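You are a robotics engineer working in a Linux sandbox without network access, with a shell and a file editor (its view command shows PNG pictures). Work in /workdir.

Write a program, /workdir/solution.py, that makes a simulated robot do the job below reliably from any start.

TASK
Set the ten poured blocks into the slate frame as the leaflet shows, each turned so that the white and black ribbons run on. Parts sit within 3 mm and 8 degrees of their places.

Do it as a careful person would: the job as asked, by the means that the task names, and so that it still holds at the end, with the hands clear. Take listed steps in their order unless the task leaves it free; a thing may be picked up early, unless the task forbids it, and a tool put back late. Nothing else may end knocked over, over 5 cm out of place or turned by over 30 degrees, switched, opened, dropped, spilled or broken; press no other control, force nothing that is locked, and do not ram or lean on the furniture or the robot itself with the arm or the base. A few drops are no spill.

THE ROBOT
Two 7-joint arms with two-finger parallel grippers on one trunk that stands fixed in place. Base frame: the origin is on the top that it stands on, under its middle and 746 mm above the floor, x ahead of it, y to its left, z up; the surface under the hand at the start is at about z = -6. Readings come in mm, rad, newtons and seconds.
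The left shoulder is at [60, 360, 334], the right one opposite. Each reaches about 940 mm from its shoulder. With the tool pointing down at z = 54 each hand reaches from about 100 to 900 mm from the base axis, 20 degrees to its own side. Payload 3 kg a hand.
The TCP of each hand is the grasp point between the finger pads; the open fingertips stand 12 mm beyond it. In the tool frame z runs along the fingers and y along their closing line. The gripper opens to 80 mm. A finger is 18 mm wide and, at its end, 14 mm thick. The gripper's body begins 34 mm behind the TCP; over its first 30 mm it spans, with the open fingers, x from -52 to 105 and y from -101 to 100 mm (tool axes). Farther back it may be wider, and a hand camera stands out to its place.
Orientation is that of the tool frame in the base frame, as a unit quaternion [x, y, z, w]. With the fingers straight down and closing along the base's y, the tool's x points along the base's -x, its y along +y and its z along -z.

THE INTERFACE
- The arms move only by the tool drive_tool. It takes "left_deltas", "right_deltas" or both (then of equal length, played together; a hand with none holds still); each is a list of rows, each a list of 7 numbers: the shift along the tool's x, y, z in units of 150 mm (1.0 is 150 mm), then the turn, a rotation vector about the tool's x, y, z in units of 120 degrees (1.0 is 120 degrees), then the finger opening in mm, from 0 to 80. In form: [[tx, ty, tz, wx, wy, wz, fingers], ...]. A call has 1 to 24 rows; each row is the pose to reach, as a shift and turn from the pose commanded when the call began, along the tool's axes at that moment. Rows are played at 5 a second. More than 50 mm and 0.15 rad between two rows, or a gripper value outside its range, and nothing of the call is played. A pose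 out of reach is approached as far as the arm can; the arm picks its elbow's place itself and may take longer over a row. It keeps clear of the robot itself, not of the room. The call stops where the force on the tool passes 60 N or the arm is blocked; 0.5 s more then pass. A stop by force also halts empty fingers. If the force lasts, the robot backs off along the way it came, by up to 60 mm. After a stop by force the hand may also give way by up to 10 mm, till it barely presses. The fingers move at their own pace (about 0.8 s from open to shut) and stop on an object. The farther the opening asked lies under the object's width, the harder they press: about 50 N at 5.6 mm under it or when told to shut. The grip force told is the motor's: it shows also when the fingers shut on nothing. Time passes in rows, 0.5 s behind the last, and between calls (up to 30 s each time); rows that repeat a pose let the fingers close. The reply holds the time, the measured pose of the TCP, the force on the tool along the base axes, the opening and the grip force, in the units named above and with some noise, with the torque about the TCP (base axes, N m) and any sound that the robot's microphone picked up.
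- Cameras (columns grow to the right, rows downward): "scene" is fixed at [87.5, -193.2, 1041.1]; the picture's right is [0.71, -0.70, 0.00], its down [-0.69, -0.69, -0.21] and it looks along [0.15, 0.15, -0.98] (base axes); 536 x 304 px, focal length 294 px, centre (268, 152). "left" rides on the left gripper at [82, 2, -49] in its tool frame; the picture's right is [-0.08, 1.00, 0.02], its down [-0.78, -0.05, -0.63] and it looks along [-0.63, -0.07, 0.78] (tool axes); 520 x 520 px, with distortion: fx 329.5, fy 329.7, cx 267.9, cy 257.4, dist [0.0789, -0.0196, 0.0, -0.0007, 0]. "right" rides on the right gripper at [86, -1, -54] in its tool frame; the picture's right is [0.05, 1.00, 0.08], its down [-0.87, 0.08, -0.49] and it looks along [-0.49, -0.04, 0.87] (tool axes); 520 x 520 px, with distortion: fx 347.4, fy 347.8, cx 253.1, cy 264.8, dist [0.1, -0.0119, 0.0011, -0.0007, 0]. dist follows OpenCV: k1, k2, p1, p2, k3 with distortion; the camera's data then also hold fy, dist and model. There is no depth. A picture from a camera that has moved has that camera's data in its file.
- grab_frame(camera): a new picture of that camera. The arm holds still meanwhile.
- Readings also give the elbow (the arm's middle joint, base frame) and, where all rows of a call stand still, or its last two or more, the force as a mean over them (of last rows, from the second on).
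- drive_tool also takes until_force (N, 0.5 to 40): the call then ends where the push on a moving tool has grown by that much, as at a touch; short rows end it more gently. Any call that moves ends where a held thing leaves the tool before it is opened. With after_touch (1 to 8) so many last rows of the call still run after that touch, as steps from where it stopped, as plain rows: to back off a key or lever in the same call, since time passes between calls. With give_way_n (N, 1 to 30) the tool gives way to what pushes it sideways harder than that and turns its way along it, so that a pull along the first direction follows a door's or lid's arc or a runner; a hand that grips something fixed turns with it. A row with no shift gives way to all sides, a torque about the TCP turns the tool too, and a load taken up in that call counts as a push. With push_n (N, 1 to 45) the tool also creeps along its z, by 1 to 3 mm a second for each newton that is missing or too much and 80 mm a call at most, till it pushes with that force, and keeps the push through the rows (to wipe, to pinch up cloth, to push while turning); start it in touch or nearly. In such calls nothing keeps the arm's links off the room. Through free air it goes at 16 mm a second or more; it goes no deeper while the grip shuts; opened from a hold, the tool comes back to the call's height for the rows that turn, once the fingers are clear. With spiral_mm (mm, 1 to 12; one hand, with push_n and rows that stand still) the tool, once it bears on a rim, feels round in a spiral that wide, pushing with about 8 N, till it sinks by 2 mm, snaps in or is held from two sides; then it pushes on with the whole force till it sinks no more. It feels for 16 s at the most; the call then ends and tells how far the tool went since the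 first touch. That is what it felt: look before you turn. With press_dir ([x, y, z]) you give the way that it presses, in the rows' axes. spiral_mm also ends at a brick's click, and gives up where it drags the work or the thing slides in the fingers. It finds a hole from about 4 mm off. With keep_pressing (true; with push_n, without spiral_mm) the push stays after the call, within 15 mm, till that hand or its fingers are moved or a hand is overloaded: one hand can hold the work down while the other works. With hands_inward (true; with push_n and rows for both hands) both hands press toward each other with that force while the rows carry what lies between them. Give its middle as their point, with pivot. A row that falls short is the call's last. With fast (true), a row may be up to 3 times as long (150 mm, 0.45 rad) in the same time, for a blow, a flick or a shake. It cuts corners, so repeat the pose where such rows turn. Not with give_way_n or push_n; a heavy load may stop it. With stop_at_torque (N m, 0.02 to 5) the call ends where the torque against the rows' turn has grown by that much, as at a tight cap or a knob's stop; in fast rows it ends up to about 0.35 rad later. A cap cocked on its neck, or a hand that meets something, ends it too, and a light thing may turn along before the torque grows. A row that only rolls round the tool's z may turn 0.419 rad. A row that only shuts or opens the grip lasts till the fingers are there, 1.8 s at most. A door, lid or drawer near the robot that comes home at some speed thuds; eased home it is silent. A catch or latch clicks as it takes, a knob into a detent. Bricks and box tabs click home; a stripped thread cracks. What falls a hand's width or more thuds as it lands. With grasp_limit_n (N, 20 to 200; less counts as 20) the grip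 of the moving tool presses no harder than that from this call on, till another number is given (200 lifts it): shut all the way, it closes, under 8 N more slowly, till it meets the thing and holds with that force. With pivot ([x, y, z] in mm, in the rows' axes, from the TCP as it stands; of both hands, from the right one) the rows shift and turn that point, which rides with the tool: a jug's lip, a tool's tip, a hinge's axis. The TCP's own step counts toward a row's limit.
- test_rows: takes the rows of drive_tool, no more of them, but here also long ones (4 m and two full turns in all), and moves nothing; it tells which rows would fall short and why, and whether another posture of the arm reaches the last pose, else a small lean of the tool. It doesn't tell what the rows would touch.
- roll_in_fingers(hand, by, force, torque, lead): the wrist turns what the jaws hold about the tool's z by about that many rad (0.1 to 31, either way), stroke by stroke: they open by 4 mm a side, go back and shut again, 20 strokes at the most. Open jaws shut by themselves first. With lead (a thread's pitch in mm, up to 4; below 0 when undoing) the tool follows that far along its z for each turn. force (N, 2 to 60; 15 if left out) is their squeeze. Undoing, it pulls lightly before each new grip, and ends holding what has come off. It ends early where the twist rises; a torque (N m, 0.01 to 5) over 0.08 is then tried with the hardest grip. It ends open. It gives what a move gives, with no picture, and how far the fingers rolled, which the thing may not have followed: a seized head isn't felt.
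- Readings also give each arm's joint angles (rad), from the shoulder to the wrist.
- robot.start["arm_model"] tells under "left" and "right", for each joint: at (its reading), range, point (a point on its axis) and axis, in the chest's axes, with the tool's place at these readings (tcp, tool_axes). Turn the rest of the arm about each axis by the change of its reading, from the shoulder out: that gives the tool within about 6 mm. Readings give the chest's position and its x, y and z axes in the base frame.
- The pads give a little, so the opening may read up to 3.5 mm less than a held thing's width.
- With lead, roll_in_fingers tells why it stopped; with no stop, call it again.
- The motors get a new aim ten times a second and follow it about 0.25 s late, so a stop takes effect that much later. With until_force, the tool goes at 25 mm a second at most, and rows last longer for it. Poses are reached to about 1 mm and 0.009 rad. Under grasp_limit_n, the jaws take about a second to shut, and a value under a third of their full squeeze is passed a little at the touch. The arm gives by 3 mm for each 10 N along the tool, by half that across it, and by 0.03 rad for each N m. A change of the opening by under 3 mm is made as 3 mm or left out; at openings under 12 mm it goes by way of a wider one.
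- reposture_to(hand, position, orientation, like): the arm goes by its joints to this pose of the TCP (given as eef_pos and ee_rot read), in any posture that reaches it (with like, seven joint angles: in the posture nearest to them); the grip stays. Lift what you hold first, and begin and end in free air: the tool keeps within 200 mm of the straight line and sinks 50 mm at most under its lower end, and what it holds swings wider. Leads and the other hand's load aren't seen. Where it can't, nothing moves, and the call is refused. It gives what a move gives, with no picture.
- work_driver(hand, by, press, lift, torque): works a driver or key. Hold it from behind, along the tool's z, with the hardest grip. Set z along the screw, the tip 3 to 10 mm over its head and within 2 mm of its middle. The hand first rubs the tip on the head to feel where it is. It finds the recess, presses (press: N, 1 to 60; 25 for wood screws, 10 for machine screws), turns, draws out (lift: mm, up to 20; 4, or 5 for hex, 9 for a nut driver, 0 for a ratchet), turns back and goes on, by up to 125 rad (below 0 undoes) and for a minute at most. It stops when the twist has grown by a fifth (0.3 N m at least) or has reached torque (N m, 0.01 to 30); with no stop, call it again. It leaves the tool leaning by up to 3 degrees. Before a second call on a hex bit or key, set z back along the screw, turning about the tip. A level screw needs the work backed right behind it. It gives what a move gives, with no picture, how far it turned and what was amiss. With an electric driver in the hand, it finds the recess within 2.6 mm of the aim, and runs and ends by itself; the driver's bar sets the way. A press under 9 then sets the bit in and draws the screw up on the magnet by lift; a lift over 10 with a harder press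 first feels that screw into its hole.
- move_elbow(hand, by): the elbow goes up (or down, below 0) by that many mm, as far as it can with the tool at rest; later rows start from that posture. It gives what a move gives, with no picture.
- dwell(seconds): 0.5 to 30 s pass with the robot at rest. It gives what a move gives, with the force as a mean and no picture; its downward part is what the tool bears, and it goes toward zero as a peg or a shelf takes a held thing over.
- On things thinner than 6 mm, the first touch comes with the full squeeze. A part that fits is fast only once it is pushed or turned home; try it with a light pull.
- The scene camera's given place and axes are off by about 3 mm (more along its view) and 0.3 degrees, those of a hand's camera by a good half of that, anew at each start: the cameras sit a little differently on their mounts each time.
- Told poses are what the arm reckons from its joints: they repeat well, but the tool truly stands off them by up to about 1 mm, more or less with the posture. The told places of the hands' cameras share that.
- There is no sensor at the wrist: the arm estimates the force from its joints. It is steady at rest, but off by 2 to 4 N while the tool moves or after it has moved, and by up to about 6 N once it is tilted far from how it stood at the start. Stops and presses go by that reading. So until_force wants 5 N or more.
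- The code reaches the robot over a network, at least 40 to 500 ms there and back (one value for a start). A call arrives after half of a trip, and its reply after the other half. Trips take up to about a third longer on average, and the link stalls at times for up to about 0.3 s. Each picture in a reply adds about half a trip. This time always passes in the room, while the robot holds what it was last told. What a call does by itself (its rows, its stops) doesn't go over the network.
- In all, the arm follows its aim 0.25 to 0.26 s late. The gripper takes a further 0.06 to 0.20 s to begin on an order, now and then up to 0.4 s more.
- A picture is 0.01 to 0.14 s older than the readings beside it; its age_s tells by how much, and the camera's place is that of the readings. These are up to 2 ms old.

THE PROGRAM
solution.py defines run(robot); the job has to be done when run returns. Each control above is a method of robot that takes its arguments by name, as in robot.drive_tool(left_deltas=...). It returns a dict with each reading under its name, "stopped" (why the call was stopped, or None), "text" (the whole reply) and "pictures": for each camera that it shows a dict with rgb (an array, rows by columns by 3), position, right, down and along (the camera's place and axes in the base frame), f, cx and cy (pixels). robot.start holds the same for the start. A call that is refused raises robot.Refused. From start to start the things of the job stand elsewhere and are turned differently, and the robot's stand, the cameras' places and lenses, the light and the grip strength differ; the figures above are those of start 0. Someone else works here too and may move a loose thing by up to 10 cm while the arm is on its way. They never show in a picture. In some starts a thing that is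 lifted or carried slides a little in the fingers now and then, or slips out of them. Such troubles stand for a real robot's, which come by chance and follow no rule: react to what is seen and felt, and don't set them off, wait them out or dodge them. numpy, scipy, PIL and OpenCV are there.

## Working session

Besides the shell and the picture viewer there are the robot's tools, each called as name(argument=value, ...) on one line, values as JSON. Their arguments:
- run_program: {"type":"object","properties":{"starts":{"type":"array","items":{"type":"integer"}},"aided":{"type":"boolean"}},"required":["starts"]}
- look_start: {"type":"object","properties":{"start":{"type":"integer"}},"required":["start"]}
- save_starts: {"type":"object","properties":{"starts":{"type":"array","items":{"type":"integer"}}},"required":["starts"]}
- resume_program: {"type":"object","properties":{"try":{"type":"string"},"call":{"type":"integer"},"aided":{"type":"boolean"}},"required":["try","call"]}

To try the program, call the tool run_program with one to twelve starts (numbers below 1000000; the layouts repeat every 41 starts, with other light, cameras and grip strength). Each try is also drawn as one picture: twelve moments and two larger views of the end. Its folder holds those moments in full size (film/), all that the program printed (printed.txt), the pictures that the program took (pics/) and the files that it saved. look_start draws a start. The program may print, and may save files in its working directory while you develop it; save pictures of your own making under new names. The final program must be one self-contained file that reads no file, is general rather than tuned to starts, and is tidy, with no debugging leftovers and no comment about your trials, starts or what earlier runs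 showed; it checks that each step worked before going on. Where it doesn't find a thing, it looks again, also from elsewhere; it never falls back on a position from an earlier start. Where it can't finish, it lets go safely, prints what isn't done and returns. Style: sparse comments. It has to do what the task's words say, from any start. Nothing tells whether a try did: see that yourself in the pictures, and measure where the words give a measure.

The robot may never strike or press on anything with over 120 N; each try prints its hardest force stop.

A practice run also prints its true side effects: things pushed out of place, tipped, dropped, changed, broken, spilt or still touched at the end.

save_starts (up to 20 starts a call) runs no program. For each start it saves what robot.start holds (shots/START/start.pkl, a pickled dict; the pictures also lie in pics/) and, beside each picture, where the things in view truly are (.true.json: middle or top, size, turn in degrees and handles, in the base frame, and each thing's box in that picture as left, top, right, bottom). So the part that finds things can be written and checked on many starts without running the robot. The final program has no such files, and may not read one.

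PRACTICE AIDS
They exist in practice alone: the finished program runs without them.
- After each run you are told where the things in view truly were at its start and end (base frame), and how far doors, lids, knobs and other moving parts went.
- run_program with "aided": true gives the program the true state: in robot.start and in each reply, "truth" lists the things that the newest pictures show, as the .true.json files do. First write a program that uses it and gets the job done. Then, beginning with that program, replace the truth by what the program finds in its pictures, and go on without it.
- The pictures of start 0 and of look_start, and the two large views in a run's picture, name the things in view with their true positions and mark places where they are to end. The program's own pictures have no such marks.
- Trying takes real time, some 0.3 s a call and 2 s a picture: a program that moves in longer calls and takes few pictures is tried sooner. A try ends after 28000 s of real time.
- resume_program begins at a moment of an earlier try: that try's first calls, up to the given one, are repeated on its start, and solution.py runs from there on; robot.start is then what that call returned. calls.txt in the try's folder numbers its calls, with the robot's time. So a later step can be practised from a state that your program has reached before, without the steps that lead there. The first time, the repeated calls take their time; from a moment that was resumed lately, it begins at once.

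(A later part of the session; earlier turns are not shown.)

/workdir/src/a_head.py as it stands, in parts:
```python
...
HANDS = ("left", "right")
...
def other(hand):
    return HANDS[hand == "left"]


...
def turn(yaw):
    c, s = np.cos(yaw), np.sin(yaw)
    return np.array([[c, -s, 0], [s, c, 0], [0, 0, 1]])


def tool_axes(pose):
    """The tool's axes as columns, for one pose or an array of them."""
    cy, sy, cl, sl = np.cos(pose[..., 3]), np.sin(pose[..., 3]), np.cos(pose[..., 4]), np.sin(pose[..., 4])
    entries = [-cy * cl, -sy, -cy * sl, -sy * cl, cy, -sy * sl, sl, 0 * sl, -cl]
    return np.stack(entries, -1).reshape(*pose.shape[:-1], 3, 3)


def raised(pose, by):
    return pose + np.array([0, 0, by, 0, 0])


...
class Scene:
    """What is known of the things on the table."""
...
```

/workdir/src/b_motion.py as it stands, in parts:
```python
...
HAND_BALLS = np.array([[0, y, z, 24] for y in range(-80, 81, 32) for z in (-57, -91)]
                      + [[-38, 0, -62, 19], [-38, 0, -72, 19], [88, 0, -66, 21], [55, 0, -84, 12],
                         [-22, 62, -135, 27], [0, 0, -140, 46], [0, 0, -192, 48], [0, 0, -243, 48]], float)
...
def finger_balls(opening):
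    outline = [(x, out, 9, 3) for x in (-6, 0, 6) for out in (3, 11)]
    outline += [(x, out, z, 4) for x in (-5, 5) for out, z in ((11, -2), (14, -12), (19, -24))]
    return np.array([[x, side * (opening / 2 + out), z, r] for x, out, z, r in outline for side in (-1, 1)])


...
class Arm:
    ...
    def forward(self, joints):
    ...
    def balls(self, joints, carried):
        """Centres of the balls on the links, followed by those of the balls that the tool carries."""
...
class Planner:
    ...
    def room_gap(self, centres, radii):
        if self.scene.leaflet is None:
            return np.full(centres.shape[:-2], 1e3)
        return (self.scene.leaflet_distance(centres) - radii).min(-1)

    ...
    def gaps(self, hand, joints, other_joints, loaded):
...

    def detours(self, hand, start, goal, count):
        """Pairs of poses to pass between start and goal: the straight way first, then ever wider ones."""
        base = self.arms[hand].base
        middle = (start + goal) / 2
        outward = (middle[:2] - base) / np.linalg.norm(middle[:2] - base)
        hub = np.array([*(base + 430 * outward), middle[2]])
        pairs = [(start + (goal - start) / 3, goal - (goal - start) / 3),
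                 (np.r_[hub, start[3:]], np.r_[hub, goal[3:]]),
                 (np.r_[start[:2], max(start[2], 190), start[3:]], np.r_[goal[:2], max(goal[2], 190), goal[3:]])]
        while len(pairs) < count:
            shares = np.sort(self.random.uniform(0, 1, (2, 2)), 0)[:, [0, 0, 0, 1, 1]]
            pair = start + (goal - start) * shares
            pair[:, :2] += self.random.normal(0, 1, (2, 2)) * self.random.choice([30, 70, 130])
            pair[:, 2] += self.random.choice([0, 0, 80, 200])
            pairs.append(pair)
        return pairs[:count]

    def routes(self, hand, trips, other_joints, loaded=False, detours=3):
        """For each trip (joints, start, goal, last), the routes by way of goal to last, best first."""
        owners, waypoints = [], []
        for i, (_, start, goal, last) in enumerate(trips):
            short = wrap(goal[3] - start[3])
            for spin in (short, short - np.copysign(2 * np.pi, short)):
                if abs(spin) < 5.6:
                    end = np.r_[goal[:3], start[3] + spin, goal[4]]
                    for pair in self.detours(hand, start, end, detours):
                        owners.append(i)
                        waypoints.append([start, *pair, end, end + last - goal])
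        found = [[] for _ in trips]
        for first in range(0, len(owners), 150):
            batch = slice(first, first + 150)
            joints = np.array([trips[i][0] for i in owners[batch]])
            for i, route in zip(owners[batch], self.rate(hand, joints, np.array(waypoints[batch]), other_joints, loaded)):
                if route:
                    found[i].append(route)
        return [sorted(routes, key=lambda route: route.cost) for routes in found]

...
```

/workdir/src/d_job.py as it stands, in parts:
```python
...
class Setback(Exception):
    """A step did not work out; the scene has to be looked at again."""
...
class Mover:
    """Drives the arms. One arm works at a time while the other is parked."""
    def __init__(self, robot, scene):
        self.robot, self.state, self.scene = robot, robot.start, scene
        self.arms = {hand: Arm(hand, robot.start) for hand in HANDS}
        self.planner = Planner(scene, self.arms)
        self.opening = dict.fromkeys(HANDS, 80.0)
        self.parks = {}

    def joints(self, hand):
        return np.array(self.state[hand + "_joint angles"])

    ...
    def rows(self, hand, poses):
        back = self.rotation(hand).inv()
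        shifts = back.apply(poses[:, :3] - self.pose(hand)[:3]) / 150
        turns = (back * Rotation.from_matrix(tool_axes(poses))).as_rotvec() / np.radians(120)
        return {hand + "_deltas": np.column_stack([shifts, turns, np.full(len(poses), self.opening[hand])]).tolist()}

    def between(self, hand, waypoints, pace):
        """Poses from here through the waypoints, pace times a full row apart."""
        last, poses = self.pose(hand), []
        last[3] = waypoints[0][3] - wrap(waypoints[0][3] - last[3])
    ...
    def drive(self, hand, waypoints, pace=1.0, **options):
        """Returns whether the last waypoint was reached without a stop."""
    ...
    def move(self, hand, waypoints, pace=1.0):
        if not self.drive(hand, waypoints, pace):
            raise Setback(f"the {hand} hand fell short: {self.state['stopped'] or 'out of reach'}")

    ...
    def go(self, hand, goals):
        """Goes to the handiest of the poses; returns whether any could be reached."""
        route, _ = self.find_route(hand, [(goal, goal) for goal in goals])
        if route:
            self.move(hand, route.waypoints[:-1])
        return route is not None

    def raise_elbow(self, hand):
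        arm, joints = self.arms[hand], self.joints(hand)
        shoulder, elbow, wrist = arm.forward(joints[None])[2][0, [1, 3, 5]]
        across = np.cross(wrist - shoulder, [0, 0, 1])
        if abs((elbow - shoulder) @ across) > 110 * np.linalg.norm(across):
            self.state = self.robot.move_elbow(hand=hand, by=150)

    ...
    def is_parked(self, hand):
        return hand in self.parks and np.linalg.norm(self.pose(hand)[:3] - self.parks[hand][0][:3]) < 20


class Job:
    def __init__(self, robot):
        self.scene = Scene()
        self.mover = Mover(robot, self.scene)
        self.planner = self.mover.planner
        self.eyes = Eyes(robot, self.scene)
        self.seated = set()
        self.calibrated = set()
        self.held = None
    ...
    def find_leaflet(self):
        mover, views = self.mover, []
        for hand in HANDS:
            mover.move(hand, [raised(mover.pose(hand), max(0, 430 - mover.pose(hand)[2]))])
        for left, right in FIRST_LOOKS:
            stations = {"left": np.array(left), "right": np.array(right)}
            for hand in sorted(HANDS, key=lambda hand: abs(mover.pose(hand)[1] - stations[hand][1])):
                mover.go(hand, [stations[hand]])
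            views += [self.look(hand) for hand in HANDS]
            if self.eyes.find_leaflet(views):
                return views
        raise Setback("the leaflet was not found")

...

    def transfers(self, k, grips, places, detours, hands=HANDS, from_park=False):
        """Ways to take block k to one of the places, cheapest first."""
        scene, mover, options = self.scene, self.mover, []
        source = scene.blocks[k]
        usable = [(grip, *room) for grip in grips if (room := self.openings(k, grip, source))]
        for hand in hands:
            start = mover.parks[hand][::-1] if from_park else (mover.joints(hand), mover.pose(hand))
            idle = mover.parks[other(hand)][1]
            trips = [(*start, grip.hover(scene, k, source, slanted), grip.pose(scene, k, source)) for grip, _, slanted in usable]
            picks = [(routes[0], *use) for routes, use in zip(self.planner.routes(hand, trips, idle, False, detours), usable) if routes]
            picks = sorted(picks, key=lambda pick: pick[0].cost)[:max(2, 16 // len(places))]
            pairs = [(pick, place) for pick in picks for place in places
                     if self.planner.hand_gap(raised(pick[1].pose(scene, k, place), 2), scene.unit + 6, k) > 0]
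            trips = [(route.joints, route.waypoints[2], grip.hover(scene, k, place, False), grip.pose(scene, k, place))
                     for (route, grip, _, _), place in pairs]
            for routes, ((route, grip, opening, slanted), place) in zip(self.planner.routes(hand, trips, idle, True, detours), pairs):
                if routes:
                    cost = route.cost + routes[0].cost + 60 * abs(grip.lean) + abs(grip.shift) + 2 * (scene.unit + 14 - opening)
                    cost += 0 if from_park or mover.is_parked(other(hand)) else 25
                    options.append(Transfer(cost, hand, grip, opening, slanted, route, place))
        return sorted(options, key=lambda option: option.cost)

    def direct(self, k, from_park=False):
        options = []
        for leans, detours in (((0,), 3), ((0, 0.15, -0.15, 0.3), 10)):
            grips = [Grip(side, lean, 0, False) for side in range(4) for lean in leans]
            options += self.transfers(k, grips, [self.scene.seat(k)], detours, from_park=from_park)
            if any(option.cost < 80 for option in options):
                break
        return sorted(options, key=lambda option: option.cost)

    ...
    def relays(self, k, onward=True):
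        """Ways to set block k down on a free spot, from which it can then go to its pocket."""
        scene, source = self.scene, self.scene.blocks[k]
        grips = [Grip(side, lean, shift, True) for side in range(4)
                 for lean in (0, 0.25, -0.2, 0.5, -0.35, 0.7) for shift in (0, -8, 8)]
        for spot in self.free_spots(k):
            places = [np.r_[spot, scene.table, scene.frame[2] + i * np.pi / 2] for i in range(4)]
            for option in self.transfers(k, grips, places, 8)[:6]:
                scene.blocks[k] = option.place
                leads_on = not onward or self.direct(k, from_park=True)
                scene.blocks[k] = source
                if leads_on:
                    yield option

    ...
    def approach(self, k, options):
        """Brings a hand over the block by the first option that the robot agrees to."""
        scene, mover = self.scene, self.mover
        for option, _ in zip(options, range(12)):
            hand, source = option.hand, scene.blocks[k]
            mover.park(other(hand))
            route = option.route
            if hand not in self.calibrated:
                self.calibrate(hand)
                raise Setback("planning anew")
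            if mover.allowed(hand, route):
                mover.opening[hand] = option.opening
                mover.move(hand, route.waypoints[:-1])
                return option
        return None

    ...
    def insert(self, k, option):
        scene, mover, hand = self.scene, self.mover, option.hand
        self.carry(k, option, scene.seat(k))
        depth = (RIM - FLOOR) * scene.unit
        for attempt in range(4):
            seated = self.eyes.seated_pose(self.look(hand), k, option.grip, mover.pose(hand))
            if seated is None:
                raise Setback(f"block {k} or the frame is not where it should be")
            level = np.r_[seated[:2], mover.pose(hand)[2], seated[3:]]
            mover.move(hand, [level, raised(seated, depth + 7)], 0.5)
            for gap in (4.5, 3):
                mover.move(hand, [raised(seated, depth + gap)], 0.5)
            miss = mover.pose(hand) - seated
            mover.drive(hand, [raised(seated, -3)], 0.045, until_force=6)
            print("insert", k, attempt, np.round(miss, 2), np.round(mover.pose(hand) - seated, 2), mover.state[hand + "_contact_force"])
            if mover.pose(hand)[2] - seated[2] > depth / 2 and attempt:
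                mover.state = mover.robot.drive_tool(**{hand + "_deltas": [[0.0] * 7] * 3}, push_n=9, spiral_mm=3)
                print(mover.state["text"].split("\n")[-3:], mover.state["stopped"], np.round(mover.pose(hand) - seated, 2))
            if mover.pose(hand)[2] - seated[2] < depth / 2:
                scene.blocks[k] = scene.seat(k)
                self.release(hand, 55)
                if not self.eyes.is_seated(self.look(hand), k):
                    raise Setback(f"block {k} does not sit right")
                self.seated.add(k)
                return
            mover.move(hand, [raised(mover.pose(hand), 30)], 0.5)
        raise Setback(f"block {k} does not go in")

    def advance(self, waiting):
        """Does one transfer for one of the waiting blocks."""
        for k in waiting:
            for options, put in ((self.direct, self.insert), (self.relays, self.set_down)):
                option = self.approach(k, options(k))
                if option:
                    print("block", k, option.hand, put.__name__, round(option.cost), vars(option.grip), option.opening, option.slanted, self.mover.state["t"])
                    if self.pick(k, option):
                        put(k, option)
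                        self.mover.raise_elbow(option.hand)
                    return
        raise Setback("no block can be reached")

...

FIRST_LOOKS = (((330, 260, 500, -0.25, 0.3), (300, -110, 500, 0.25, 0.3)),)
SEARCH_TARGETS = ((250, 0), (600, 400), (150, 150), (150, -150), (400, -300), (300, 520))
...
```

```bash
cd /workdir && cat runs/007_start0/printed.txt | cut -c1-250 | head -150; ls runs/007_start0 | head -80; cat dev/util.py dev/sheet.py dev/s3.py
```

```text
planning anew 26.4
block 8 right insert 42 {'side': 2, 'lean': 0, 'shift': 0, 'deep': False} 56.93985204245738 False 29.7
   in hand [  0.82  -0.39 -43.34   0.  ] 0 [  0.22  -0.29 -43.72  -0.    -0.  ]
insert 8 0 [ 8.000e-02 -1.000e-02  1.064e+01  0.000e+00  0.000e+00] [ 0.58 -0.31  0.24  0.   -0.  ] [-1.6, 1.3, 2.1]
   seated [-1.18  0.61 -0.34  0.  ]
block 7 right insert 13 {'side': 2, 'lean': 0, 'shift': 0, 'deep': False} 56.93985204245738 False 48.7
   in hand [ -0.97  -1.08 -42.34   0.  ] 1 [-5.700e-01 -1.380e+00 -4.272e+01  1.000e-02  0.000e+00]
insert 7 0 [ 0.77 -0.22 10.64  0.   -0.  ] [ 0.27  0.28  5.44  0.   -0.  ] [-0.5, -1.0, -1.2]
   in hand [ -0.97  -0.08 -35.34   0.  ] 1 [-5.700e-01  2.000e-02 -3.632e+01  1.000e-02  0.000e+00]
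insert 7 1 [-0.33  0.68 10.94 -0.   -0.  ] [ 0.87  0.08  5.34 -0.   -0.  ] [-0.2, 1.1, -1.6]
['the right tool went since the first touch: [-0.5, 4.0, -0.6]', 'chest position: [0.2, 0.1, 334.0]', 'chest axes: [[1.0, 0.0, 0.0001], [0.0, 1.0, 0.0], [-0.0001, 0.0, 1.0]]'] None [-0.03  4.88 -1.06 -0.01 -0.  ]
   seated [ 0.03 -4.08 -0.34  0.02]
block 7 does not sit right 87.5
t: 87.5
left_eef_pos: [342.7, 463.0, 519.7]
left_ee_rot: [-0.169, 0.96, -0.036, -0.219]
left_contact_force: [-3.4, -0.5, -0.4]
left_moment: [-0.06, -0.22, 0.18]
left_opening: 80.0
left_finger_force: 0.1
left_joint angles: [-0.164, -0.48, -0.134, 2.021, -0.037, 2.044, 0.07]
left_elbow: [-14.1, 359.1, 652.0]
right_eef_pos: [334.1, -36.7, 76.7]
right_ee_rot: [-0.668, 0.744, 0.0, 0.002]
right_contact_force: [-1.4, -0.1, -0.3]
right_moment: [-0.04, -0.12, -0.13]
right_opening: 49.9
right_finger_force: 0.1
right_joint angles: [0.417, 0.225, 0.391, 2.637, -0.288, 0.304, -0.387]
right_elbow: [178.8, -272.0, 625.0]
right joints allow a turn about the tool's z of: [3.491, -3.84]
chest position: [0.2, 0.1, 334.0]
chest axes: [[1.0, 0.0, 0.0], [0.0, 1.0, 0.0], [0.0, 0.0, 1.0]]
block 7 right insert 25 {'side': 1, 'lean': 0.15, 'shift': 0, 'deep': False} 56.93985204245738 False 97.1
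   in hand [  1.2   -0.66 -43.34   0.  ] 0 [ 9.000e-02 -2.700e-01 -4.271e+01 -1.000e-02  0.000e+00]
insert 7 0 [-0.1   0.26 10.44  0.   -0.  ] [-0.3   0.56  5.94  0.    0.  ] [-0.9, -0.7, 1.6]
   in hand [-8.000e-01  3.400e-01 -3.534e+01 -2.000e-02] 1 [-7.100e-01 -7.000e-02 -3.551e+01 -1.000e-02  0.000e+00]
insert 7 1 [ 0.3   0.16 11.34 -0.    0.  ] [-0.1   0.36  5.84 -0.    0.01] [0.3, 1.4, 0.8]
['chest position: [0.2, 0.1, 334.0]', 'chest axes: [[1.0, 0.0, 0.0], [0.0, 1.0, 0.0], [0.0, 0.0, 1.0]]', 'stopped in row 3 (right hand): it sank and bears again, or is held from two sides; the commanded pose is now the measured one'] stopped in row 3
   seated [ 1.2  -0.66 -0.34  0.  ]
block 4 right insert 30 {'side': 1, 'lean': 0, 'shift': 0, 'deep': False} 56.93985204245738 False 123.5
   in hand [  0.28   0.16 -42.34   0.  ] 1 [  0.48   0.96 -42.62   0.     0.  ]
insert 4 0 [ 0.32  0.34 11.44  0.   -0.  ] [-0.08  0.14  0.04 -0.01  0.  ] [-1.7, 0.4, 2.8]
   seated [ 0.28  0.16 -0.34  0.  ]
block 3 right insert 25 {'side': 3, 'lean': 0, 'shift': 0, 'deep': False} 56.93985204245738 False 144.0
   in hand [  1.47   0.24 -42.34   0.  ] 0 [ 7.700e-01  5.400e-01 -4.262e+01  1.000e-02 -0.000e+00]
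insert 3 0 [-0.47 -0.24 10.84  0.    0.  ] [-0.07 -0.04 -0.06 -0.   -0.01] [-0.7, 0.3, -0.9]
   seated [ 0.47  0.24 -0.34  0.  ]
block 0 right insert 13 {'side': 3, 'lean': 0, 'shift': 0, 'deep': False} 56.93985204245738 False 166.1
   in hand [  2.55   0.06 -42.34   0.  ] 0 [ 1.750e+00 -2.400e-01 -4.232e+01  1.000e-02 -0.000e+00]
insert 0 0 [ 2.500e-01 -2.600e-01  1.124e+01 -0.000e+00  1.000e-02] [-0.45 -0.16 -0.36  0.    0.  ] [-1.5, 0.7, 0.4]
   seated [-0.45  0.06 -0.34  0.  ]
block 9 right set_down 25 {'side': 1, 'lean': -0.2, 'shift': 0, 'deep': True} 56.93985204245738 False 185.5
block 9 right insert 27 {'side': 1, 'lean': 0, 'shift': 0, 'deep': False} 56.93985204245738 False 200.4
there is no way to carry block 9 206.7
t: 206.7
left_eef_pos: [342.7, 462.9, 519.7]
left_ee_rot: [-0.169, 0.96, -0.036, -0.219]
left_contact_force: [-1.9, -2.1, -2.0]
left_moment: [-0.02, 0.05, 0.13]
left_opening: 80.0
left_finger_force: 0.1
left_joint angles: [-0.164, -0.48, -0.134, 2.021, -0.037, 2.044, 0.07]
left_elbow: [-14.1, 359.1, 652.0]
right_eef_pos: [219.0, 80.1, 78.1]
right_ee_rot: [0.998, -0.06, -0.001, 0.002]
right_contact_force: [-0.5, -0.1, -0.8]
right_moment: [-0.12, 0.02, -0.12]
right_opening: 41.9
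right_finger_force: 50.3
right_joint angles: [0.887, 0.297, 0.298, 2.491, -0.234, 0.38, -1.628]
right_elbow: [147.0, -214.9, 613.1]
right joints allow a turn about the tool's z of: [4.538, -2.618]
chest position: [0.2, 0.1, 334.0]
chest axes: [[1.0, 0.0, 0.0], [0.0, 1.0, 0.0], [0.0, 0.0, 1.0]]
block 9 right insert 40 {'side': 0, 'lean': 0, 'shift': 0, 'deep': False} 56.93985204245738 False 221.3
   in hand [  0.07   0.39 -43.34   0.  ] 0 [-5.300e-01 -1.000e-02 -4.365e+01  0.000e+00 -0.000e+00]
insert 9 0 [ 0.53  0.21 10.64  0.    0.  ] [ 0.03  0.51  5.74 -0.01 -0.  ] [-0.5, -0.3, 0.3]
   in hand [-9.300e-01  3.900e-01 -3.634e+01  2.000e-02] 0 [-1.030e+00 -1.100e-01 -3.635e+01  1.000e-02  0.000e+00]
insert 9 1 [ 5.300e-01  1.110e+00  1.084e+01 -1.000e-02 -1.000e-02] [ 0.13 -0.39  0.14 -0.    0.  ] [-1.3, -1.2, 1.4]
   seated [ 0.07  0.39 -0.34  0.  ]
the right arm finds no way to park 247.1
t: 247.1
left_eef_pos: [342.7, 462.8, 519.7]
left_ee_rot: [-0.169, 0.96, -0.036, -0.219]
left_contact_force: [-2.5, -0.9, -2.3]
left_moment: [-0.19, 0.01, 0.21]
left_opening: 80.0
left_finger_force: 0.0
left_joint angles: [-0.164, -0.48, -0.134, 2.021, -0.037, 2.044, 0.07]
left_elbow: [-14.1, 359.1, 652.0]
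right_eef_pos: [325.9, -86.3, 90.1]
right_ee_rot: [0.747, 0.665, 0.001, 0.001]
right_contact_force: [-2.2, -1.0, 0.2]
right_moment: [0.11, -0.26, -0.14]
right_opening: 49.9
right_finger_force: 0.0
right_joint angles: [-0.613, 0.356, 1.23, 2.717, -0.874, 0.445, -3.178]
right_elbow: [215.9, -374.8, 620.0]
right joints allow a turn about the tool's z of: [5.76, -0.698]
chest position: [0.2, 0.1, 334.0]
chest axes: [[1.0, -0.0001, 0.0], [0.0001, 1.0, 0.0], [0.0, 0.0, 1.0]]
Traceback (most recent call last):
  File "solution.py", line 786, in run
    self.advance(waiting)
    ~~~~~~~~~~~~^^^^^^^^^
  File "solution.py", line 751, in advance
    option = self.approach(k, options(k))
  File "solution.py", line 666, in approach
    mover.park(other(hand))
    ~~~~~~~~~~^^^^^^^^^^^^^
  File "solution.py", line 492, in park
    raise Setback(f"the {hand} arm finds no way to park")
<run_path>.Setback: the right arm finds no way to park

During handling of the above exception, another exception occurred:

Traceback (most recent call last):
  File "solution.py", line 801, in run
    Job(robot).run()
    ~~~~~~~~~~~~~~^^
  File "solution.py", line 791, in run
    self.recover()
    ~~~~~~~~~~~~^^
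  File "solution.py", line 769, in recover
    self.survey(self.overview())
                ~~~~~~~~~~~~~^^
  File "solution.py", line 579, in overview
    self.mover.park(hand)
    ~~~~~~~~~~~~~~~^^^^^^
  File "solution.py", line 492, in park
    raise Setback(f"the {hand} arm finds no way to park")
<run_path>.Setback: the right arm finds no way to park
calls.txt
film
film.png
pics
printed.txt
solution.py
v000.pkl
v001.pkl
v002.pkl
v003.pkl
v004.pkl
v005.pkl
v006.pkl
v007.pkl
v008.pkl
v009.pkl
v010.pkl
v011.pkl
v012.pkl
v013.pkl
v014.pkl
v015.pkl
v016.pkl
v017.pkl
v018.pkl
v019.pkl
v020.pkl
v021.pkl
v022.pkl
v023.pkl
v024.pkl
v025.pkl
v026.pkl
v027.pkl
v028.pkl
v029.pkl
v030.pkl
v031.pkl
v032.pkl
v033.pkl
v034.pkl
v035.pkl
v036.pkl
v037.pkl
v038.pkl
import pickle, json, numpy as np, cv2
from sheet import *
def proj(c, P):
    P=np.asarray(P,float); d=P-c['position']
    z=d@c['along']; x=(d@c['right'])/z; y=(d@c['down'])/z
    if 'dist' in c:
        k1,k2,p1,p2,k3=c['dist']; r2=np.minimum(x*x+y*y,3); f=1+k1*r2+k2*r2**2+k3*r2**3
        x,y=x*f+2*p1*x*y+p2*(r2+2*x*x),y*f+p1*(r2+2*y*y)+2*p2*x*y
    u=np.stack([x*c['f']+c['cx'],y*c.get('fy',c['f'])+c['cy']],-1)
    u[z<1]=-1e4
    return u
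def rect(c,o,ex,ey,w,h):
    j,i=np.meshgrid(np.arange(w),np.arange(h))
    P=np.asarray(o)+j[...,None]*np.asarray(ex)+i[...,None]*np.asarray(ey)
    u=proj(c,P).astype(np.float32)
    return cv2.remap(c['rgb'],u[...,0],u[...,1],cv2.INTER_CUBIC)
def truth(s):
    T={}
    for c in ['scene','left','right']:
        for t in json.load(open(f'/workdir/shots/{s}/pics/000_{c}.true.json'))['things']:
            T.setdefault(t['name'],t)
    return T
def leaf(c,L,W=400):
    a=np.radians(L['yaw']); ex=np.array([np.cos(a),np.sin(a),0]); ey=np.array([-np.sin(a),np.cos(a),0])
    w,d,h=L['size']; C=np.array(L['centre'])
    bl=C-ex*w/2-ey*d/2-[0,0,h/2-2]; up=ey*(d-3)+[0,0,h-2]
    H=int(W*np.linalg.norm(up)/w)
    return rect(c,bl+up,ex*w/W,-up/H,W,H)
import pickle, numpy as np, cv2, sys
def load(s): return pickle.load(open(f'/workdir/shots/{s}/start.pkl','rb'))
def sheet(ims, cols):
    h=max(i.shape[0] for i in ims); w=max(i.shape[1] for i in ims)
    rows=(len(ims)+cols-1)//cols
    out=np.zeros((rows*h,cols*w,3),np.uint8)
    for k,i in enumerate(ims):
        out[k//cols*h:k//cols*h+i.shape[0],k%cols*w:k%cols*w+i.shape[1]]=i
    return out
def save(p,im): cv2.imwrite(p,im[...,::-1])
if __name__=='__main__':
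    save('/workdir/view/scenes_a.png',sheet([load(s)['pictures']['scene']['rgb'] for s in range(12)],3))
    save('/workdir/view/right_a.png',sheet([load(s)['pictures']['right']['rgb'][::-1,::-1] for s in range(9)],3))
    save('/workdir/view/left_a.png',sheet([load(s)['pictures']['left']['rgb'][::-1,::-1] for s in range(9)],3))
import sys; sys.path.insert(0,'dev')
from sheet import *
run=sys.argv[1]; cols=int(sys.argv[2])
ims=[list(pickle.load(open(f'runs/{run}/{n}.pkl','rb'))['pictures'].values())[0]['rgb'][::-1,::-1] for n in sys.argv[3:]]
save('view/t.png',sheet(ims,cols))
```

```bash
cd /workdir && tail -60 runs/007_start0/calls.txt | cut -c1-200; cat dev/plan_test.py | head -80
```

```text
252 251.0 s test_rows
253 251.1 s test_rows
254 251.2 s test_rows
255 251.3 s test_rows
256 251.4 s test_rows
257 251.5 s test_rows
258 251.6 s test_rows
259 251.7 s test_rows
260 251.8 s test_rows
261 251.9 s test_rows
262 252.0 s test_rows
263 252.1 s test_rows
264 252.2 s test_rows
265 252.3 s test_rows
266 252.4 s test_rows
267 252.5 s test_rows
268 252.6 s test_rows
269 252.7 s test_rows
270 252.9 s test_rows
271 253.0 s test_rows
272 253.1 s test_rows
273 253.2 s test_rows
274 253.2 s test_rows
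275 253.3 s test_rows
276 253.4 s test_rows
277 253.5 s test_rows
278 253.6 s test_rows
279 253.8 s test_rows
280 253.9 s test_rows
281 254.0 s test_rows
282 254.1 s test_rows
283 254.2 s test_rows
284 254.2 s test_rows
285 254.4 s test_rows
286 254.5 s test_rows
287 254.6 s test_rows
288 254.7 s test_rows
289 254.8 s test_rows
290 254.9 s test_rows
291 255.0 s test_rows
292 255.1 s test_rows
293 255.2 s test_rows
294 255.3 s test_rows
295 255.4 s test_rows
296 255.5 s test_rows
297 255.6 s test_rows
298 255.7 s test_rows
299 255.8 s test_rows
300 255.9 s test_rows
301 256.2 s test_rows
302 256.3 s test_rows
303 256.4 s test_rows
304 256.6 s test_rows
305 256.6 s test_rows
306 256.8 s test_rows
307 256.9 s test_rows
308 257.0 s test_rows
309 257.1 s test_rows
310 257.2 s test_rows
311 257.3 s test_rows
import sys,time; sys.path.insert(0,'/workdir/dev')
from util import *
exec(open('/workdir/src/a_head.py').read()+open('/workdir/src/b_motion.py').read())
COL=['purple','blue','green','yellow','red']
def name(k): return ('low ' if k in STEPS[0] else 'tall ')+COL[k//2]+' block'
def scene_of(T):
    S=Scene(); F=T['slate frame']; S.unit=F['size'][0]/6.218; S.table=F['foot_top_z'][0]; S.frame=np.r_[F['centre'][:2],np.radians(F['yaw'])]
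    L=T['leaflet']; a=np.radians(L['yaw']); S.leaflet=np.r_[np.array(L['centre'][:2])-turn(a)[:2,1]*L['size'][1]/2,a,L['size'][0]]
    for k in range(10):
        if name(k) in T: t=T[name(k)]; S.blocks[k]=np.r_[t['centre'][:2],S.table,np.radians(t['yaw'])]
    return S
def grasp(S,k,b,side,lean):
    depth=(0.195 if HEIGHTS[k]==LOW else 0.27)*S.unit
    yaw=b[3]+side*np.pi/2
    return np.r_[b[:2]+6*np.sin(lean)*np.array([np.cos(yaw),np.sin(yaw)]),b[2]+HEIGHTS[k]*S.unit-depth+TIP*np.cos(lean)+9*abs(np.sin(lean)),yaw,lean]
if __name__=='__main__':
  for s in map(int,sys.argv[1:]):
    d=load(s); S=scene_of(truth(s)); arms={h:Arm(h,d) for h in HANDS}; P=Planner(S,arms); t0=time.time()
    park={}
    for h in HANDS:
        sg=1 if h=='left' else -1
        q=np.array(d[h+'_joint angles']); p=np.r_[d[h+'_eef_pos'],0,0]; o=HANDS[h=='left']
        for ang in (0.35,0,-0.4,-0.8,-1.1):
            g=np.r_[arms[h].base+300*np.array([np.cos(ang),sg*np.sin(ang)]),520,sg*ang,0]
            r=P.routes(h,[(q,p,g,0)],park[o][0] if o in park else np.array(d[o+'_joint angles']),detours=12)[0]
            if r: park[h]=(r[0].joints,g); break
        else: print('no park',h)
    out=f'{s} park{ang}'
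    for k in STEPS[0]+STEPS[1]:
        if k not in S.blocks: continue
        res={}
        for leans,det in (((0,),3),((0,.3,-.2),10)):
          for h in HANDS:
            o=HANDS[h=='left']; q,p=park[h]; G=[]
            for side in range(4):
                for lean in leans:
                    g=grasp(S,k,S.blocks[k],side,lean); e=grasp(S,k,S.seat(k),side,lean)
                    G.append((g,e,P.hand_gap(g,S.unit+8,k)>1.5,P.hand_gap(raised(e,2),S.unit+6,k)>0))
            zc=S.table+0.95*S.unit+12
            dz=lambda b: zc-b[2]
            A=[x for x in G if x[2]]
            R1=P.routes(h,[(q,p,raised(g,dz(S.blocks[k])),dz(S.blocks[k])) for g,e,_,_ in A],park[o][0],detours=det)
            B=[(r[0],x) for r,x in zip(R1,A) if r and x[3]]
            R2=P.routes(h,[(r.joints,r.waypoints[2],raised(x[1],dz(S.seat(k))),dz(S.seat(k))) for r,x in B],park[o][0],True,detours=det)
            c=[b[0].cost+r[0].cost for b,r in zip(B,R2) if r]
            res[h]=(sum(bool(r) for r in R1),min(c) if c else None)
          if any(v[1] for v in res.values()): break
        best=min([v[1] for v in res.values() if v[1]],default=None)
        if best: out+=f' {k}:{best:.0f}'+('*' if det>3 else '')
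        else: out+=f' {k}:NONE{S.blocks[k][:2].astype(int)}picks{[v[0] for v in res.values()]}'
        S.blocks[k]=S.seat(k)
    print(out,'%.0fs'%(time.time()-t0),flush=True)
```

View /workdir/runs/007_start0/film.png

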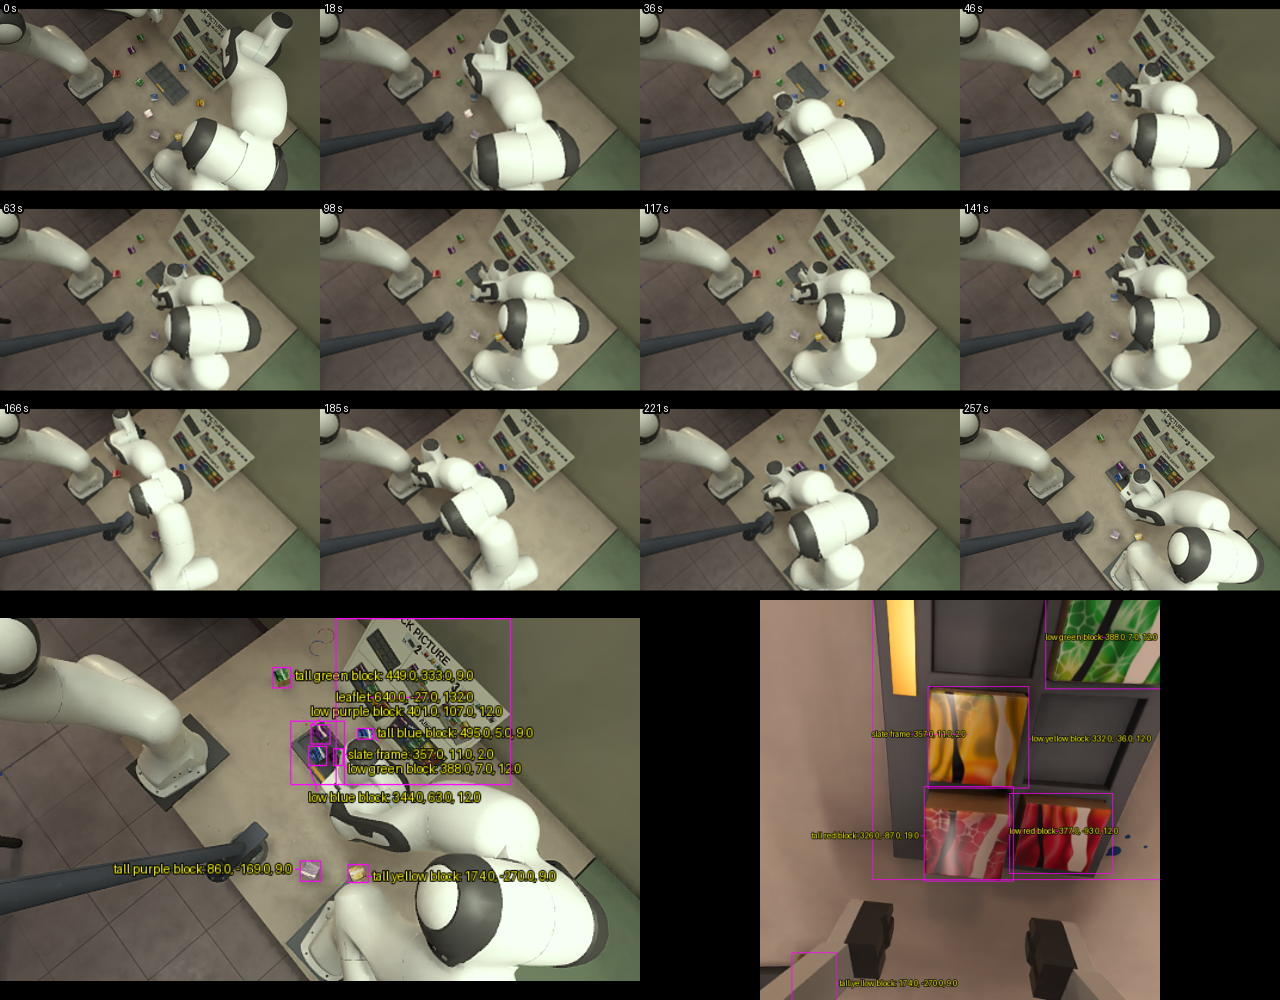

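```bash
cd /workdir && grep -n "" runs/007_start0/calls.txt | sed -n 195,215p; 
cat > dev/probe1.py <<'EOF'

def run(robot):
    scene = Scene(); m = Mover(robot, scene); hand='right'
    scene.leaflet = np.array([550., -27, -1.55, 420])
    print(m.pose(hand), m.joints(hand))
    base = m.arms[hand].base; yaw=-0.35
    pose = np.r_[base + 300 * turn(yaw)[:2, 0], 520, yaw, 0.45]
    found = m.planner.routes(hand, [(m.joints(hand), m.pose(hand), pose, pose)], m.joints('left'), False, 3)[0]
    for r in found:
        print(np.round(r.waypoints, 2), r.cost, np.round(r.joints, 2))
        for pace in (8, 3):
            poses = m.between(hand, r.waypoints, pace)
            print(len(poses), np.round(poses[:, 3], 2))
            if len(poses) <= 24: print(robot.test_rows(**m.rows(hand, poses))['text'])
EOF
cat src/a_head.py src/b_motion.py dev/aided_eyes.py src/d_job.py dev/probe1.py > solution.py
```

```text
195:195 217.1 s drive_tool
196:196 217.2 s grab_frame
197:197 217.4 s grab_frame
198:198 217.7 s test_rows
199:199 221.3 s drive_tool
200:200 221.4 s grab_frame
201:201 222.7 s drive_tool
202:202 224.3 s drive_tool
203:203 226.0 s drive_tool
204:204 227.4 s drive_tool
205:205 227.6 s test_rows
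206:206 230.9 s drive_tool
207:207 234.2 s drive_tool
208:208 234.2 s grab_frame
209:209 235.5 s drive_tool
210:210 236.3 s drive_tool
211:211 237.1 s drive_tool
212:212 238.6 s drive_tool
213:213 239.6 s drive_tool
214:214 239.7 s grab_frame
215:215 240.7 s drive_tool
```

```bash
cd /workdir && sed -n 215,228p runs/007_start0/calls.txt
```

```text
215 240.7 s drive_tool
216 241.6 s drive_tool
217 242.4 s drive_tool
218 244.5 s drive_tool
219 245.7 s drive_tool
220 247.1 s drive_tool
221 247.2 s grab_frame
222 247.5 s test_rows
223 247.6 s test_rows
224 247.6 s test_rows
225 247.8 s test_rows
226 247.9 s test_rows
227 248.0 s test_rows
228 248.1 s test_rows
```

resume_program(try="007_start0", call=220, aided=true)

```text
start 0: the program ran to its end; ended at 248 s after 6 calls; force stops 0; side effects: none; picture: runs/008_start0/film.png
truly, at the start (base frame, mm): slate frame middle [359.0, 7.0, 2.0], turned -96.0 degrees; low purple block middle [353.0, 318.0, 2.0], turned -106.0 degrees; tall purple block middle [86.0, -169.0, 9.0], turned 106.0 degrees; tall blue block middle [495.0, 5.0, 9.0], turned -135.0 degrees; low blue block middle [237.0, -7.0, 2.0], turned 143.0 degrees; low green block middle [241.0, 128.0, 2.0], turned 9.0 degrees; tall green block middle [449.0, 333.0, 9.0], turned -112.0 degrees; tall yellow block middle [174.0, -270.0, 9.0], turned -21.0 degrees; low yellow block middle [413.0, -225.0, 2.0], turned -139.0 degrees; low red block middle [145.0, -51.0, 2.0], turned -16.0 degrees; tall red block middle [175.0, 262.0, 9.0], turned 53.0 degrees; leaflet middle [640.0, -27.0, 132.0], turned -95.0 degrees
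truly, at the end (base frame, mm): slate frame middle [357.0, 11.0, 2.0], turned -97.0 degrees; low purple block middle [401.0, 107.0, 12.0], turned -97.0 degrees; tall purple block middle [86.0, -169.0, 9.0], turned 106.0 degrees; tall blue block middle [495.0, 5.0, 9.0], turned -135.0 degrees; low blue block middle [344.0, 63.0, 12.0], turned -97.0 degrees; low green block middle [388.0, 7.0, 12.0], turned -97.0 degrees; tall green block middle [449.0, 333.0, 9.0], turned -112.0 degrees; tall yellow block middle [174.0, -270.0, 9.0], turned -21.0 degrees; low yellow block middle [332.0, -36.0, 12.0], turned -97.0 degrees; low red block middle [377.0, -93.0, 12.0], turned -97.0 degrees; tall red block middle [326.0, -87.0, 19.0], turned -97.0 degrees; leaflet middle [640.0, -27.0, 132.0], turned -95.0 degrees

 [ 4.7073e+02 -2.3198e+02  3.0515e+02 -6.6300e+00  4.5000e-01]
 [ 3.4201e+02 -4.6277e+02  5.2000e+02 -6.6300e+00  4.5000e-01]
 [ 3.4201e+02 -4.6277e+02  5.2000e+02 -6.6300e+00  4.5000e-01]] 70.74591964631213 [-2.47  0.69  2.46  2.01 -0.22  2.1   0.47]
8 [-1.69 -2.68 -3.67 -4.65 -5.64 -6.63 -6.63 -6.63]
right hand would fall short: row 5, 6, 7, 8 (row 5: joint 2, 7 at its end (1 is at the shoulder); short by 1.0 mm and 2.059 rad; another posture of the arm reaches the last pose)
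20 [-1.69 -1.69 -1.69 -2.07 -2.45 -2.83 -3.21 -3.59 -3.97 -4.35 -4.73 -5.11
 -5.49 -5.87 -6.25 -6.63 -6.63 -6.63 -6.63 -6.63]
right hand would fall short: row 12, 13, 14, 15, 16, 17, 18, 19, 20 (row 12: joint 2, 7 at its end (1 is at the shoulder); short by 2.0 mm and 2.548 rad; another posture of the arm reaches the last pose)
[[ 3.3134e+02 -2.1186e+02  2.3353e+02 -3.3400e+00  1.5000e-01]
 [ 3.3667e+02 -3.3731e+02  3.7677e+02 -4.9800e+00  3.0000e-01]
 [ 3.4201e+02 -4.6277e+02  5.2000e+02 -6.6300e+00  4.5000e-01]
 [ 3.4201e+02 -4.6277e+02  5.2000e+02 -6.6300e+00  4.5000e-01]] 84.75081069995157 [-2.86  0.55  2.69  2.02 -0.12  2.06  0.25]
7 [-2.51 -3.34 -4.16 -4.98 -5.81 -6.63 -6.63]
right hand would fall short: row 4, 5, 6, 7 (row 4: joint 2, 7 at its end (1 is at the shoulder); short by 48.0 mm and 2.705 rad; another posture of the arm reaches the last pose)
16 [-2.02 -2.35 -2.68 -3.01 -3.34 -3.67 -4.   -4.32 -4.65 -4.98 -5.31 -5.64
 -5.97 -6.3  -6.63 -6.63]
right hand would fall short: row 10, 11, 12, 13, 14, 15, 16 (row 10: joint 2, 7 at its end (1 is at the shoulder); short by 18.0 mm and 2.723 rad; another posture of the arm reaches the last pose)
[[ 3.2600e+02 -8.6400e+01  1.9000e+02 -1.6900e+00  0.0000e+00]
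 [ 3.4201e+02 -4.6277e+02  5.2000e+02 -6.6300e+00  4.5000e-01]
 [ 3.4201e+02 -4.6277e+02  5.2000e+02 -6.6300e+00  4.5000e-01]
 [ 3.4201e+02 -4.6277e+02  5.2000e+02 -6.6300e+00  4.5000e-01]] 86.15187117031967 [-2.86  0.55  2.69  2.02 -0.12  2.06  0.25]
8 [-1.69 -2.68 -3.67 -4.65 -5.64 -6.63 -6.63 -6.63]
right hand would fall short: row 5, 6, 7, 8 (row 5: joint 2, 7 at its end (1 is at the shoulder); short by 39.0 mm and 2.077 rad; another posture of the arm reaches the last pose)
16 [-1.69 -2.07 -2.45 -2.83 -3.21 -3.59 -3.97 -4.35 -4.73 -5.11 -5.49 -5.87
 -6.25 -6.63 -6.63 -6.63]
right hand would fall short: row 10, 11, 12, 13, 14, 15, 16 (row 10: joint 2, 7 at its end (1 is at the shoulder); short by 17.0 mm and 2.531 rad; another posture of the arm reaches the last pose)
```

```bash
cd /workdir && cat > dev/probe1.py <<'EOF'

def run(robot):
    import time
    np.set_printoptions(suppress=True, precision=3, linewidth=150)
    scene = Scene(); m = Mover(robot, scene); hand='right'; arm = m.arms[hand]
    print(arm.limits)
    m.move(hand, [raised(m.pose(hand), 120)])
    def step(q):
        tcp, tool, _, _ = arm.forward(q[None])
        t0 = time.time(); s0 = m.state['t']; q0 = m.joints(hand)
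        try:
            m.state = robot.reposture_to(hand=hand, position=tcp[0].tolist(), orientation=Rotation.from_matrix(tool[0]).as_quat().tolist(), like=q.tolist())
        except robot.Refused as e:
            print('refused', e); return
        print('dq %.2f' % abs(q - q0).max(), 'err', m.joints(hand) - q, m.pose(hand)[:3] - tcp[0], 'sim %.1f real %.1f' % (m.state['t'] - s0, time.time() - t0), m.state['stopped'])
    q0 = m.joints(hand); park = np.array([-0.35, -0.48, 0, 2.02, 0, 2.04, 0.07])
    for a in (0.02, 0.1, 0.3, 0.6, 1.0):
        step(q0 + a * (park - q0))
    print(m.state['text'])
    step(q0)
    step(park)
    step(np.array([0.3, 0.2, 0.3, 2.3, 0.0, 0.8, 3.0]))
    step(np.array([0.3, 0.2, 0.3, 2.3, 0.0, 0.8, -3.0]))
    step(np.array([1.2, 0.2, 0.3, 2.6, 0.0, 0.5, 0]))
EOF
cat src/a_head.py src/b_motion.py dev/aided_eyes.py src/d_job.py dev/probe1.py > solution.py
```

```text
(no output)
```

resume_program(try="007_start0", call=220, aided=true)

```text
start 0: the program ran to its end; ended at 275 s after 11 calls; force stops 0; side effects: none; picture: runs/009_start0/film.png
truly, at the start (base frame, mm): slate frame middle [359.0, 7.0, 2.0], turned -96.0 degrees; low purple block middle [353.0, 318.0, 2.0], turned -106.0 degrees; tall purple block middle [86.0, -169.0, 9.0], turned 106.0 degrees; tall blue block middle [495.0, 5.0, 9.0], turned -135.0 degrees; low blue block middle [237.0, -7.0, 2.0], turned 143.0 degrees; low green block middle [241.0, 128.0, 2.0], turned 9.0 degrees; tall green block middle [449.0, 333.0, 9.0], turned -112.0 degrees; tall yellow block middle [174.0, -270.0, 9.0], turned -21.0 degrees; low yellow block middle [413.0, -225.0, 2.0], turned -139.0 degrees; low red block middle [145.0, -51.0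, 2.0], turned -16.0 degrees; tall red block middle [175.0, 262.0, 9.0], turned 53.0 degrees; leaflet middle [640.0, -27.0, 132.0], turned -95.0 degrees
truly, at the end (base frame, mm): slate frame middle [357.0, 11.0, 2.0], turned -97.0 degrees; low purple block middle [401.0, 107.0, 12.0], turned -97.0 degrees; tall purple block middle [86.0, -169.0, 9.0], turned 106.0 degrees; tall blue block middle [495.0, 5.0, 9.0], turned -135.0 degrees; low blue block middle [344.0, 63.0, 12.0], turned -97.0 degrees; low green block middle [388.0, 7.0, 12.0], turned -97.0 degrees; tall green block middle [449.0, 333.0, 9.0], turned -112.0 degrees; tall yellow block middle [174.0, -270.0, 9.0], turned -21.0 degrees; low yellow block middle [332.0, -36.0, 12.0], turned -97.0 degrees; low red block middle [377.0, -93.0, 12.0], turned -97.0 degrees; tall red block middle [326.0, -87.0, 19.0], turned -97.0 degrees; leaflet middle [640.0, -27.0, 132.0], turned -95.0 degrees
[[-2.862 -1.728 -2.862  0.105 -2.862 -0.576 -3.648]
 [ 2.862  1.728  2.862  3.037  2.862  3.124  2.077]]
dq 0.07 err [ 0.027  0.037 -0.026 -0.004 -0.043  0.029  0.032] [ 0.374 -0.433  0.034] sim 1.0 real 0.7 None
dq 0.23 err [ 0.014  0.021 -0.017 -0.004 -0.015  0.01   0.012] [ 0.112 -0.015 -0.562] sim 1.2 real 0.7 None
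dq 0.65 err [-0.    -0.001 -0.001 -0.001  0.004 -0.002  0.001] [ 0.421 -0.158 -0.021] sim 1.7 real 1.0 None
dq 0.99 err [-0.11  -0.003  0.11  -0.001  0.004  0.001 -0.002] [-0.177  0.174  0.531] sim 2.1 real 1.4 None
dq 1.33 err [ 0.008 -0.002 -0.003  0.001 -0.002 -0.001  0.007] [-0.071  0.336  0.116] sim 2.6 real 1.5 None
t: 256.9
left_eef_pos: [342.7, 462.7, 519.7]
left_ee_rot: [-0.169, 0.96, -0.036, -0.219]
left_contact_force: [-2.6, -1.8, -3.0]
left_moment: [-0.04, 0.02, 0.16]
left_opening: 80.0
left_finger_force: 0.0
left_joint angles: [-0.164, -0.48, -0.134, 2.021, -0.037, 2.044, 0.07]
left_elbow: [-14.0, 358.9, 651.9]
right_eef_pos: [342.3, -462.5, 522.0]
right_ee_rot: [0.205, 0.955, 0.029, -0.214]
right_contact_force: [-1.1, -0.7, -0.9]
right_moment: [0.19, 0.07, -0.24]
right_opening: 80.0
right_finger_force: 0.0
right_joint angles: [-0.342, -0.482, -0.003, 2.021, -0.002, 2.039, 0.077]
right_elbow: [-8.9, -336.2, 652.1]
chest position: [0.2, 0.1, 334.0]
chest axes: [[1.0, -0.0001, 0.0], [0.0001, 1.0, 0.0], [0.0, 0.0, 1.0]]
dq 3.33 err [ 0.042  0.054 -0.04  -0.006 -0.059  0.04   0.046] [-0.438 -0.132 -0.298] sim 5.2 real 3.0 None
dq 3.27 err [ 0.008 -0.002 -0.007 -0.001  0.002  0.     0.003] [-0.371  0.336  0.516] sim 5.3 real 3.2 None
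dq 2.93 err [-1.071  1.167  1.267 -0.11  -1.258  0.715 -5.485] [-0.093 -0.14   0.013] sim 4.2 real 2.4 None
dq 1.27 err [-0.019  0.002  0.019 -0.003 -0.005  0.003  0.002] [0.009 0.262 0.112] sim 3.1 real 1.9 None
refused it found no way there; nothing moved
```

```bash
cd /workdir && python - <<'EOF'
import re
p='src/d_job.py'; s=open(p).read()

s=s.replace('''        turns = (back * Rotation.from_matrix(tool_axes(poses))).as_rotvec() / np.radians(120)
''','''        turns = (back * Rotation.from_matrix(tool_axes(poses))).as_rotvec()
        for i in range(1, len(turns)):
            if np.linalg.norm(turns[i] - turns[i - 1]) > np.pi:  # past a half turn, go on the same way round
                turns[i] *= 1 - 2 * np.pi / np.linalg.norm(turns[i])
        turns /= np.radians(120)
''')
a=s.index('    def raise_elbow'); b=s.index('class Job')
s=s[:a]+'''    def swing(self, hand, goal):
        """Goes to a posture by the joints, if that way is clear; returns whether it got there."""
        start = self.joints(hand)
        if not self.planner.swing_is_clear(hand, start, goal, self.joints(other(hand))):
            return False
        steps = np.linspace(start, goal, int(np.abs(goal - start).max() / 1.6) + 2)[1:]
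        for joints, position, axes in zip(steps, *self.arms[hand].forward(steps)[:2]):
            try:
                self.state = self.robot.reposture_to(hand=hand, position=position.tolist(), like=joints.tolist(),
                                                     orientation=Rotation.from_matrix(axes).as_quat().tolist())
            except self.robot.Refused:
                return False
            if self.state["stopped"]:
                raise Setback(f"the {hand} arm was stopped: {self.state['stopped']}")
        return True

    def park(self, hand):
        arm = self.arms[hand]
        postures = [np.r_[outward * np.sign(arm.base[1]), PARKED] for outward in (0.35, 0, -0.4, -0.8, -1.1)]
        postures = [joints for joints in postures if self.planner.is_roomy(hand, joints)]
        if any(np.abs(self.joints(hand) - joints).max() < 0.25 for joints in postures[:1]):
            return
        for joints in postures:
            if self.swing(hand, joints):
                return
            position = arm.forward(joints[None])[0][0]
            if self.go(hand, [np.r_[position, joints[0], 0.45]]):
                self.swing(hand, joints)
                return
        raise Setback(f"the {hand} arm finds no way to park")


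'''+s[b:]
s=s.replace("        self.parks = {}\n","")
s=s.replace("hands=HANDS, from_park=False):","hands=HANDS):")
s=s.replace('''            start = mover.parks[hand][::-1] if from_park else (mover.joints(hand), mover.pose(hand))
            idle = mover.parks[other(hand)][1]
''','''            start, idle = (mover.joints(hand), mover.pose(hand)), mover.joints(other(hand))
''')
s=s.replace("                    cost += 0 if from_park or mover.is_parked(other(hand)) else 25\n","")
s=s.replace("def direct(self, k, from_park=False):","def direct(self, k):").replace(", detours, from_park=from_park)",", detours)").replace("self.direct(k, from_park=True)","self.direct(k)")
s=s.replace('''            mover.park(other(hand))
            route = option.route''','''            route = option.route''')
s=s.replace('''        for k in waiting:
            for options, put''','''        for hand in HANDS:
            self.mover.park(hand)
        for k in waiting:
            for options, put''')
s=s.replace("                        self.mover.raise_elbow(option.hand)\n","")
a=s.index("            mover.drive(hand, [raised(seated, -3)], 0.045"); b=s.index("            if mover.pose(hand)[2] - seated[2] < depth / 2:")
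s=s[:a]+'''            for _ in range(3):
                before = mover.pose(hand)[2]
                mover.drive(hand, [raised(seated, -3)], 0.045, until_force=6)
                print("insert", k, attempt, np.round(miss, 2), np.round(mover.pose(hand) - seated, 2), mover.state[hand + "_contact_force"])
                if mover.pose(hand)[2] - seated[2] < 1.5 or before - mover.pose(hand)[2] < 0.7:
                    break
'''+s[b:]
s=s.replace("def run(robot):\n","def run(robot):\n    np.set_printoptions(suppress=True, precision=3, linewidth=150)\n")
s=s.replace("FIRST_LOOKS = ","PARKED = [-0.48, 0, 2.02, 0, 2.04, 0.07]\nFIRST_LOOKS = ")
open(p,'w').write(s)

p='src/b_motion.py'; s=open(p).read()
s=s.replace('''    def detours(self, hand, start, goal, count):''','''    def is_roomy(self, hand, joints):
        centres, radii = self.arms[hand].balls(joints[None], HAND_BALLS)
        return self.room_gap(centres[:, 2:], radii[2:])[0] > 40

    def swing_is_clear(self, hand, start, goal, other_joints):
        way = np.linspace(start, goal, 40)
        room, robot = self.gaps(hand, way, other_joints, False)
        centres, radii = self.arms[hand].balls(way, np.vstack([HAND_BALLS, finger_balls(80)]))
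        lowest = (centres[..., 2] - radii).min(1)
        return all(gap.min() > min(wanted, gap[0] - 1) for gap, wanted in ((room, 25), (robot, 25), (lowest, 90)))

    def detours(self, hand, start, goal, count):''')
open(p,'w').write(s)
EOF
cat src/a_head.py src/b_motion.py dev/aided_eyes.py src/d_job.py > solution.py; python -c "import ast;ast.parse(open('solution.py').read())"
```

```text
(no output)
```

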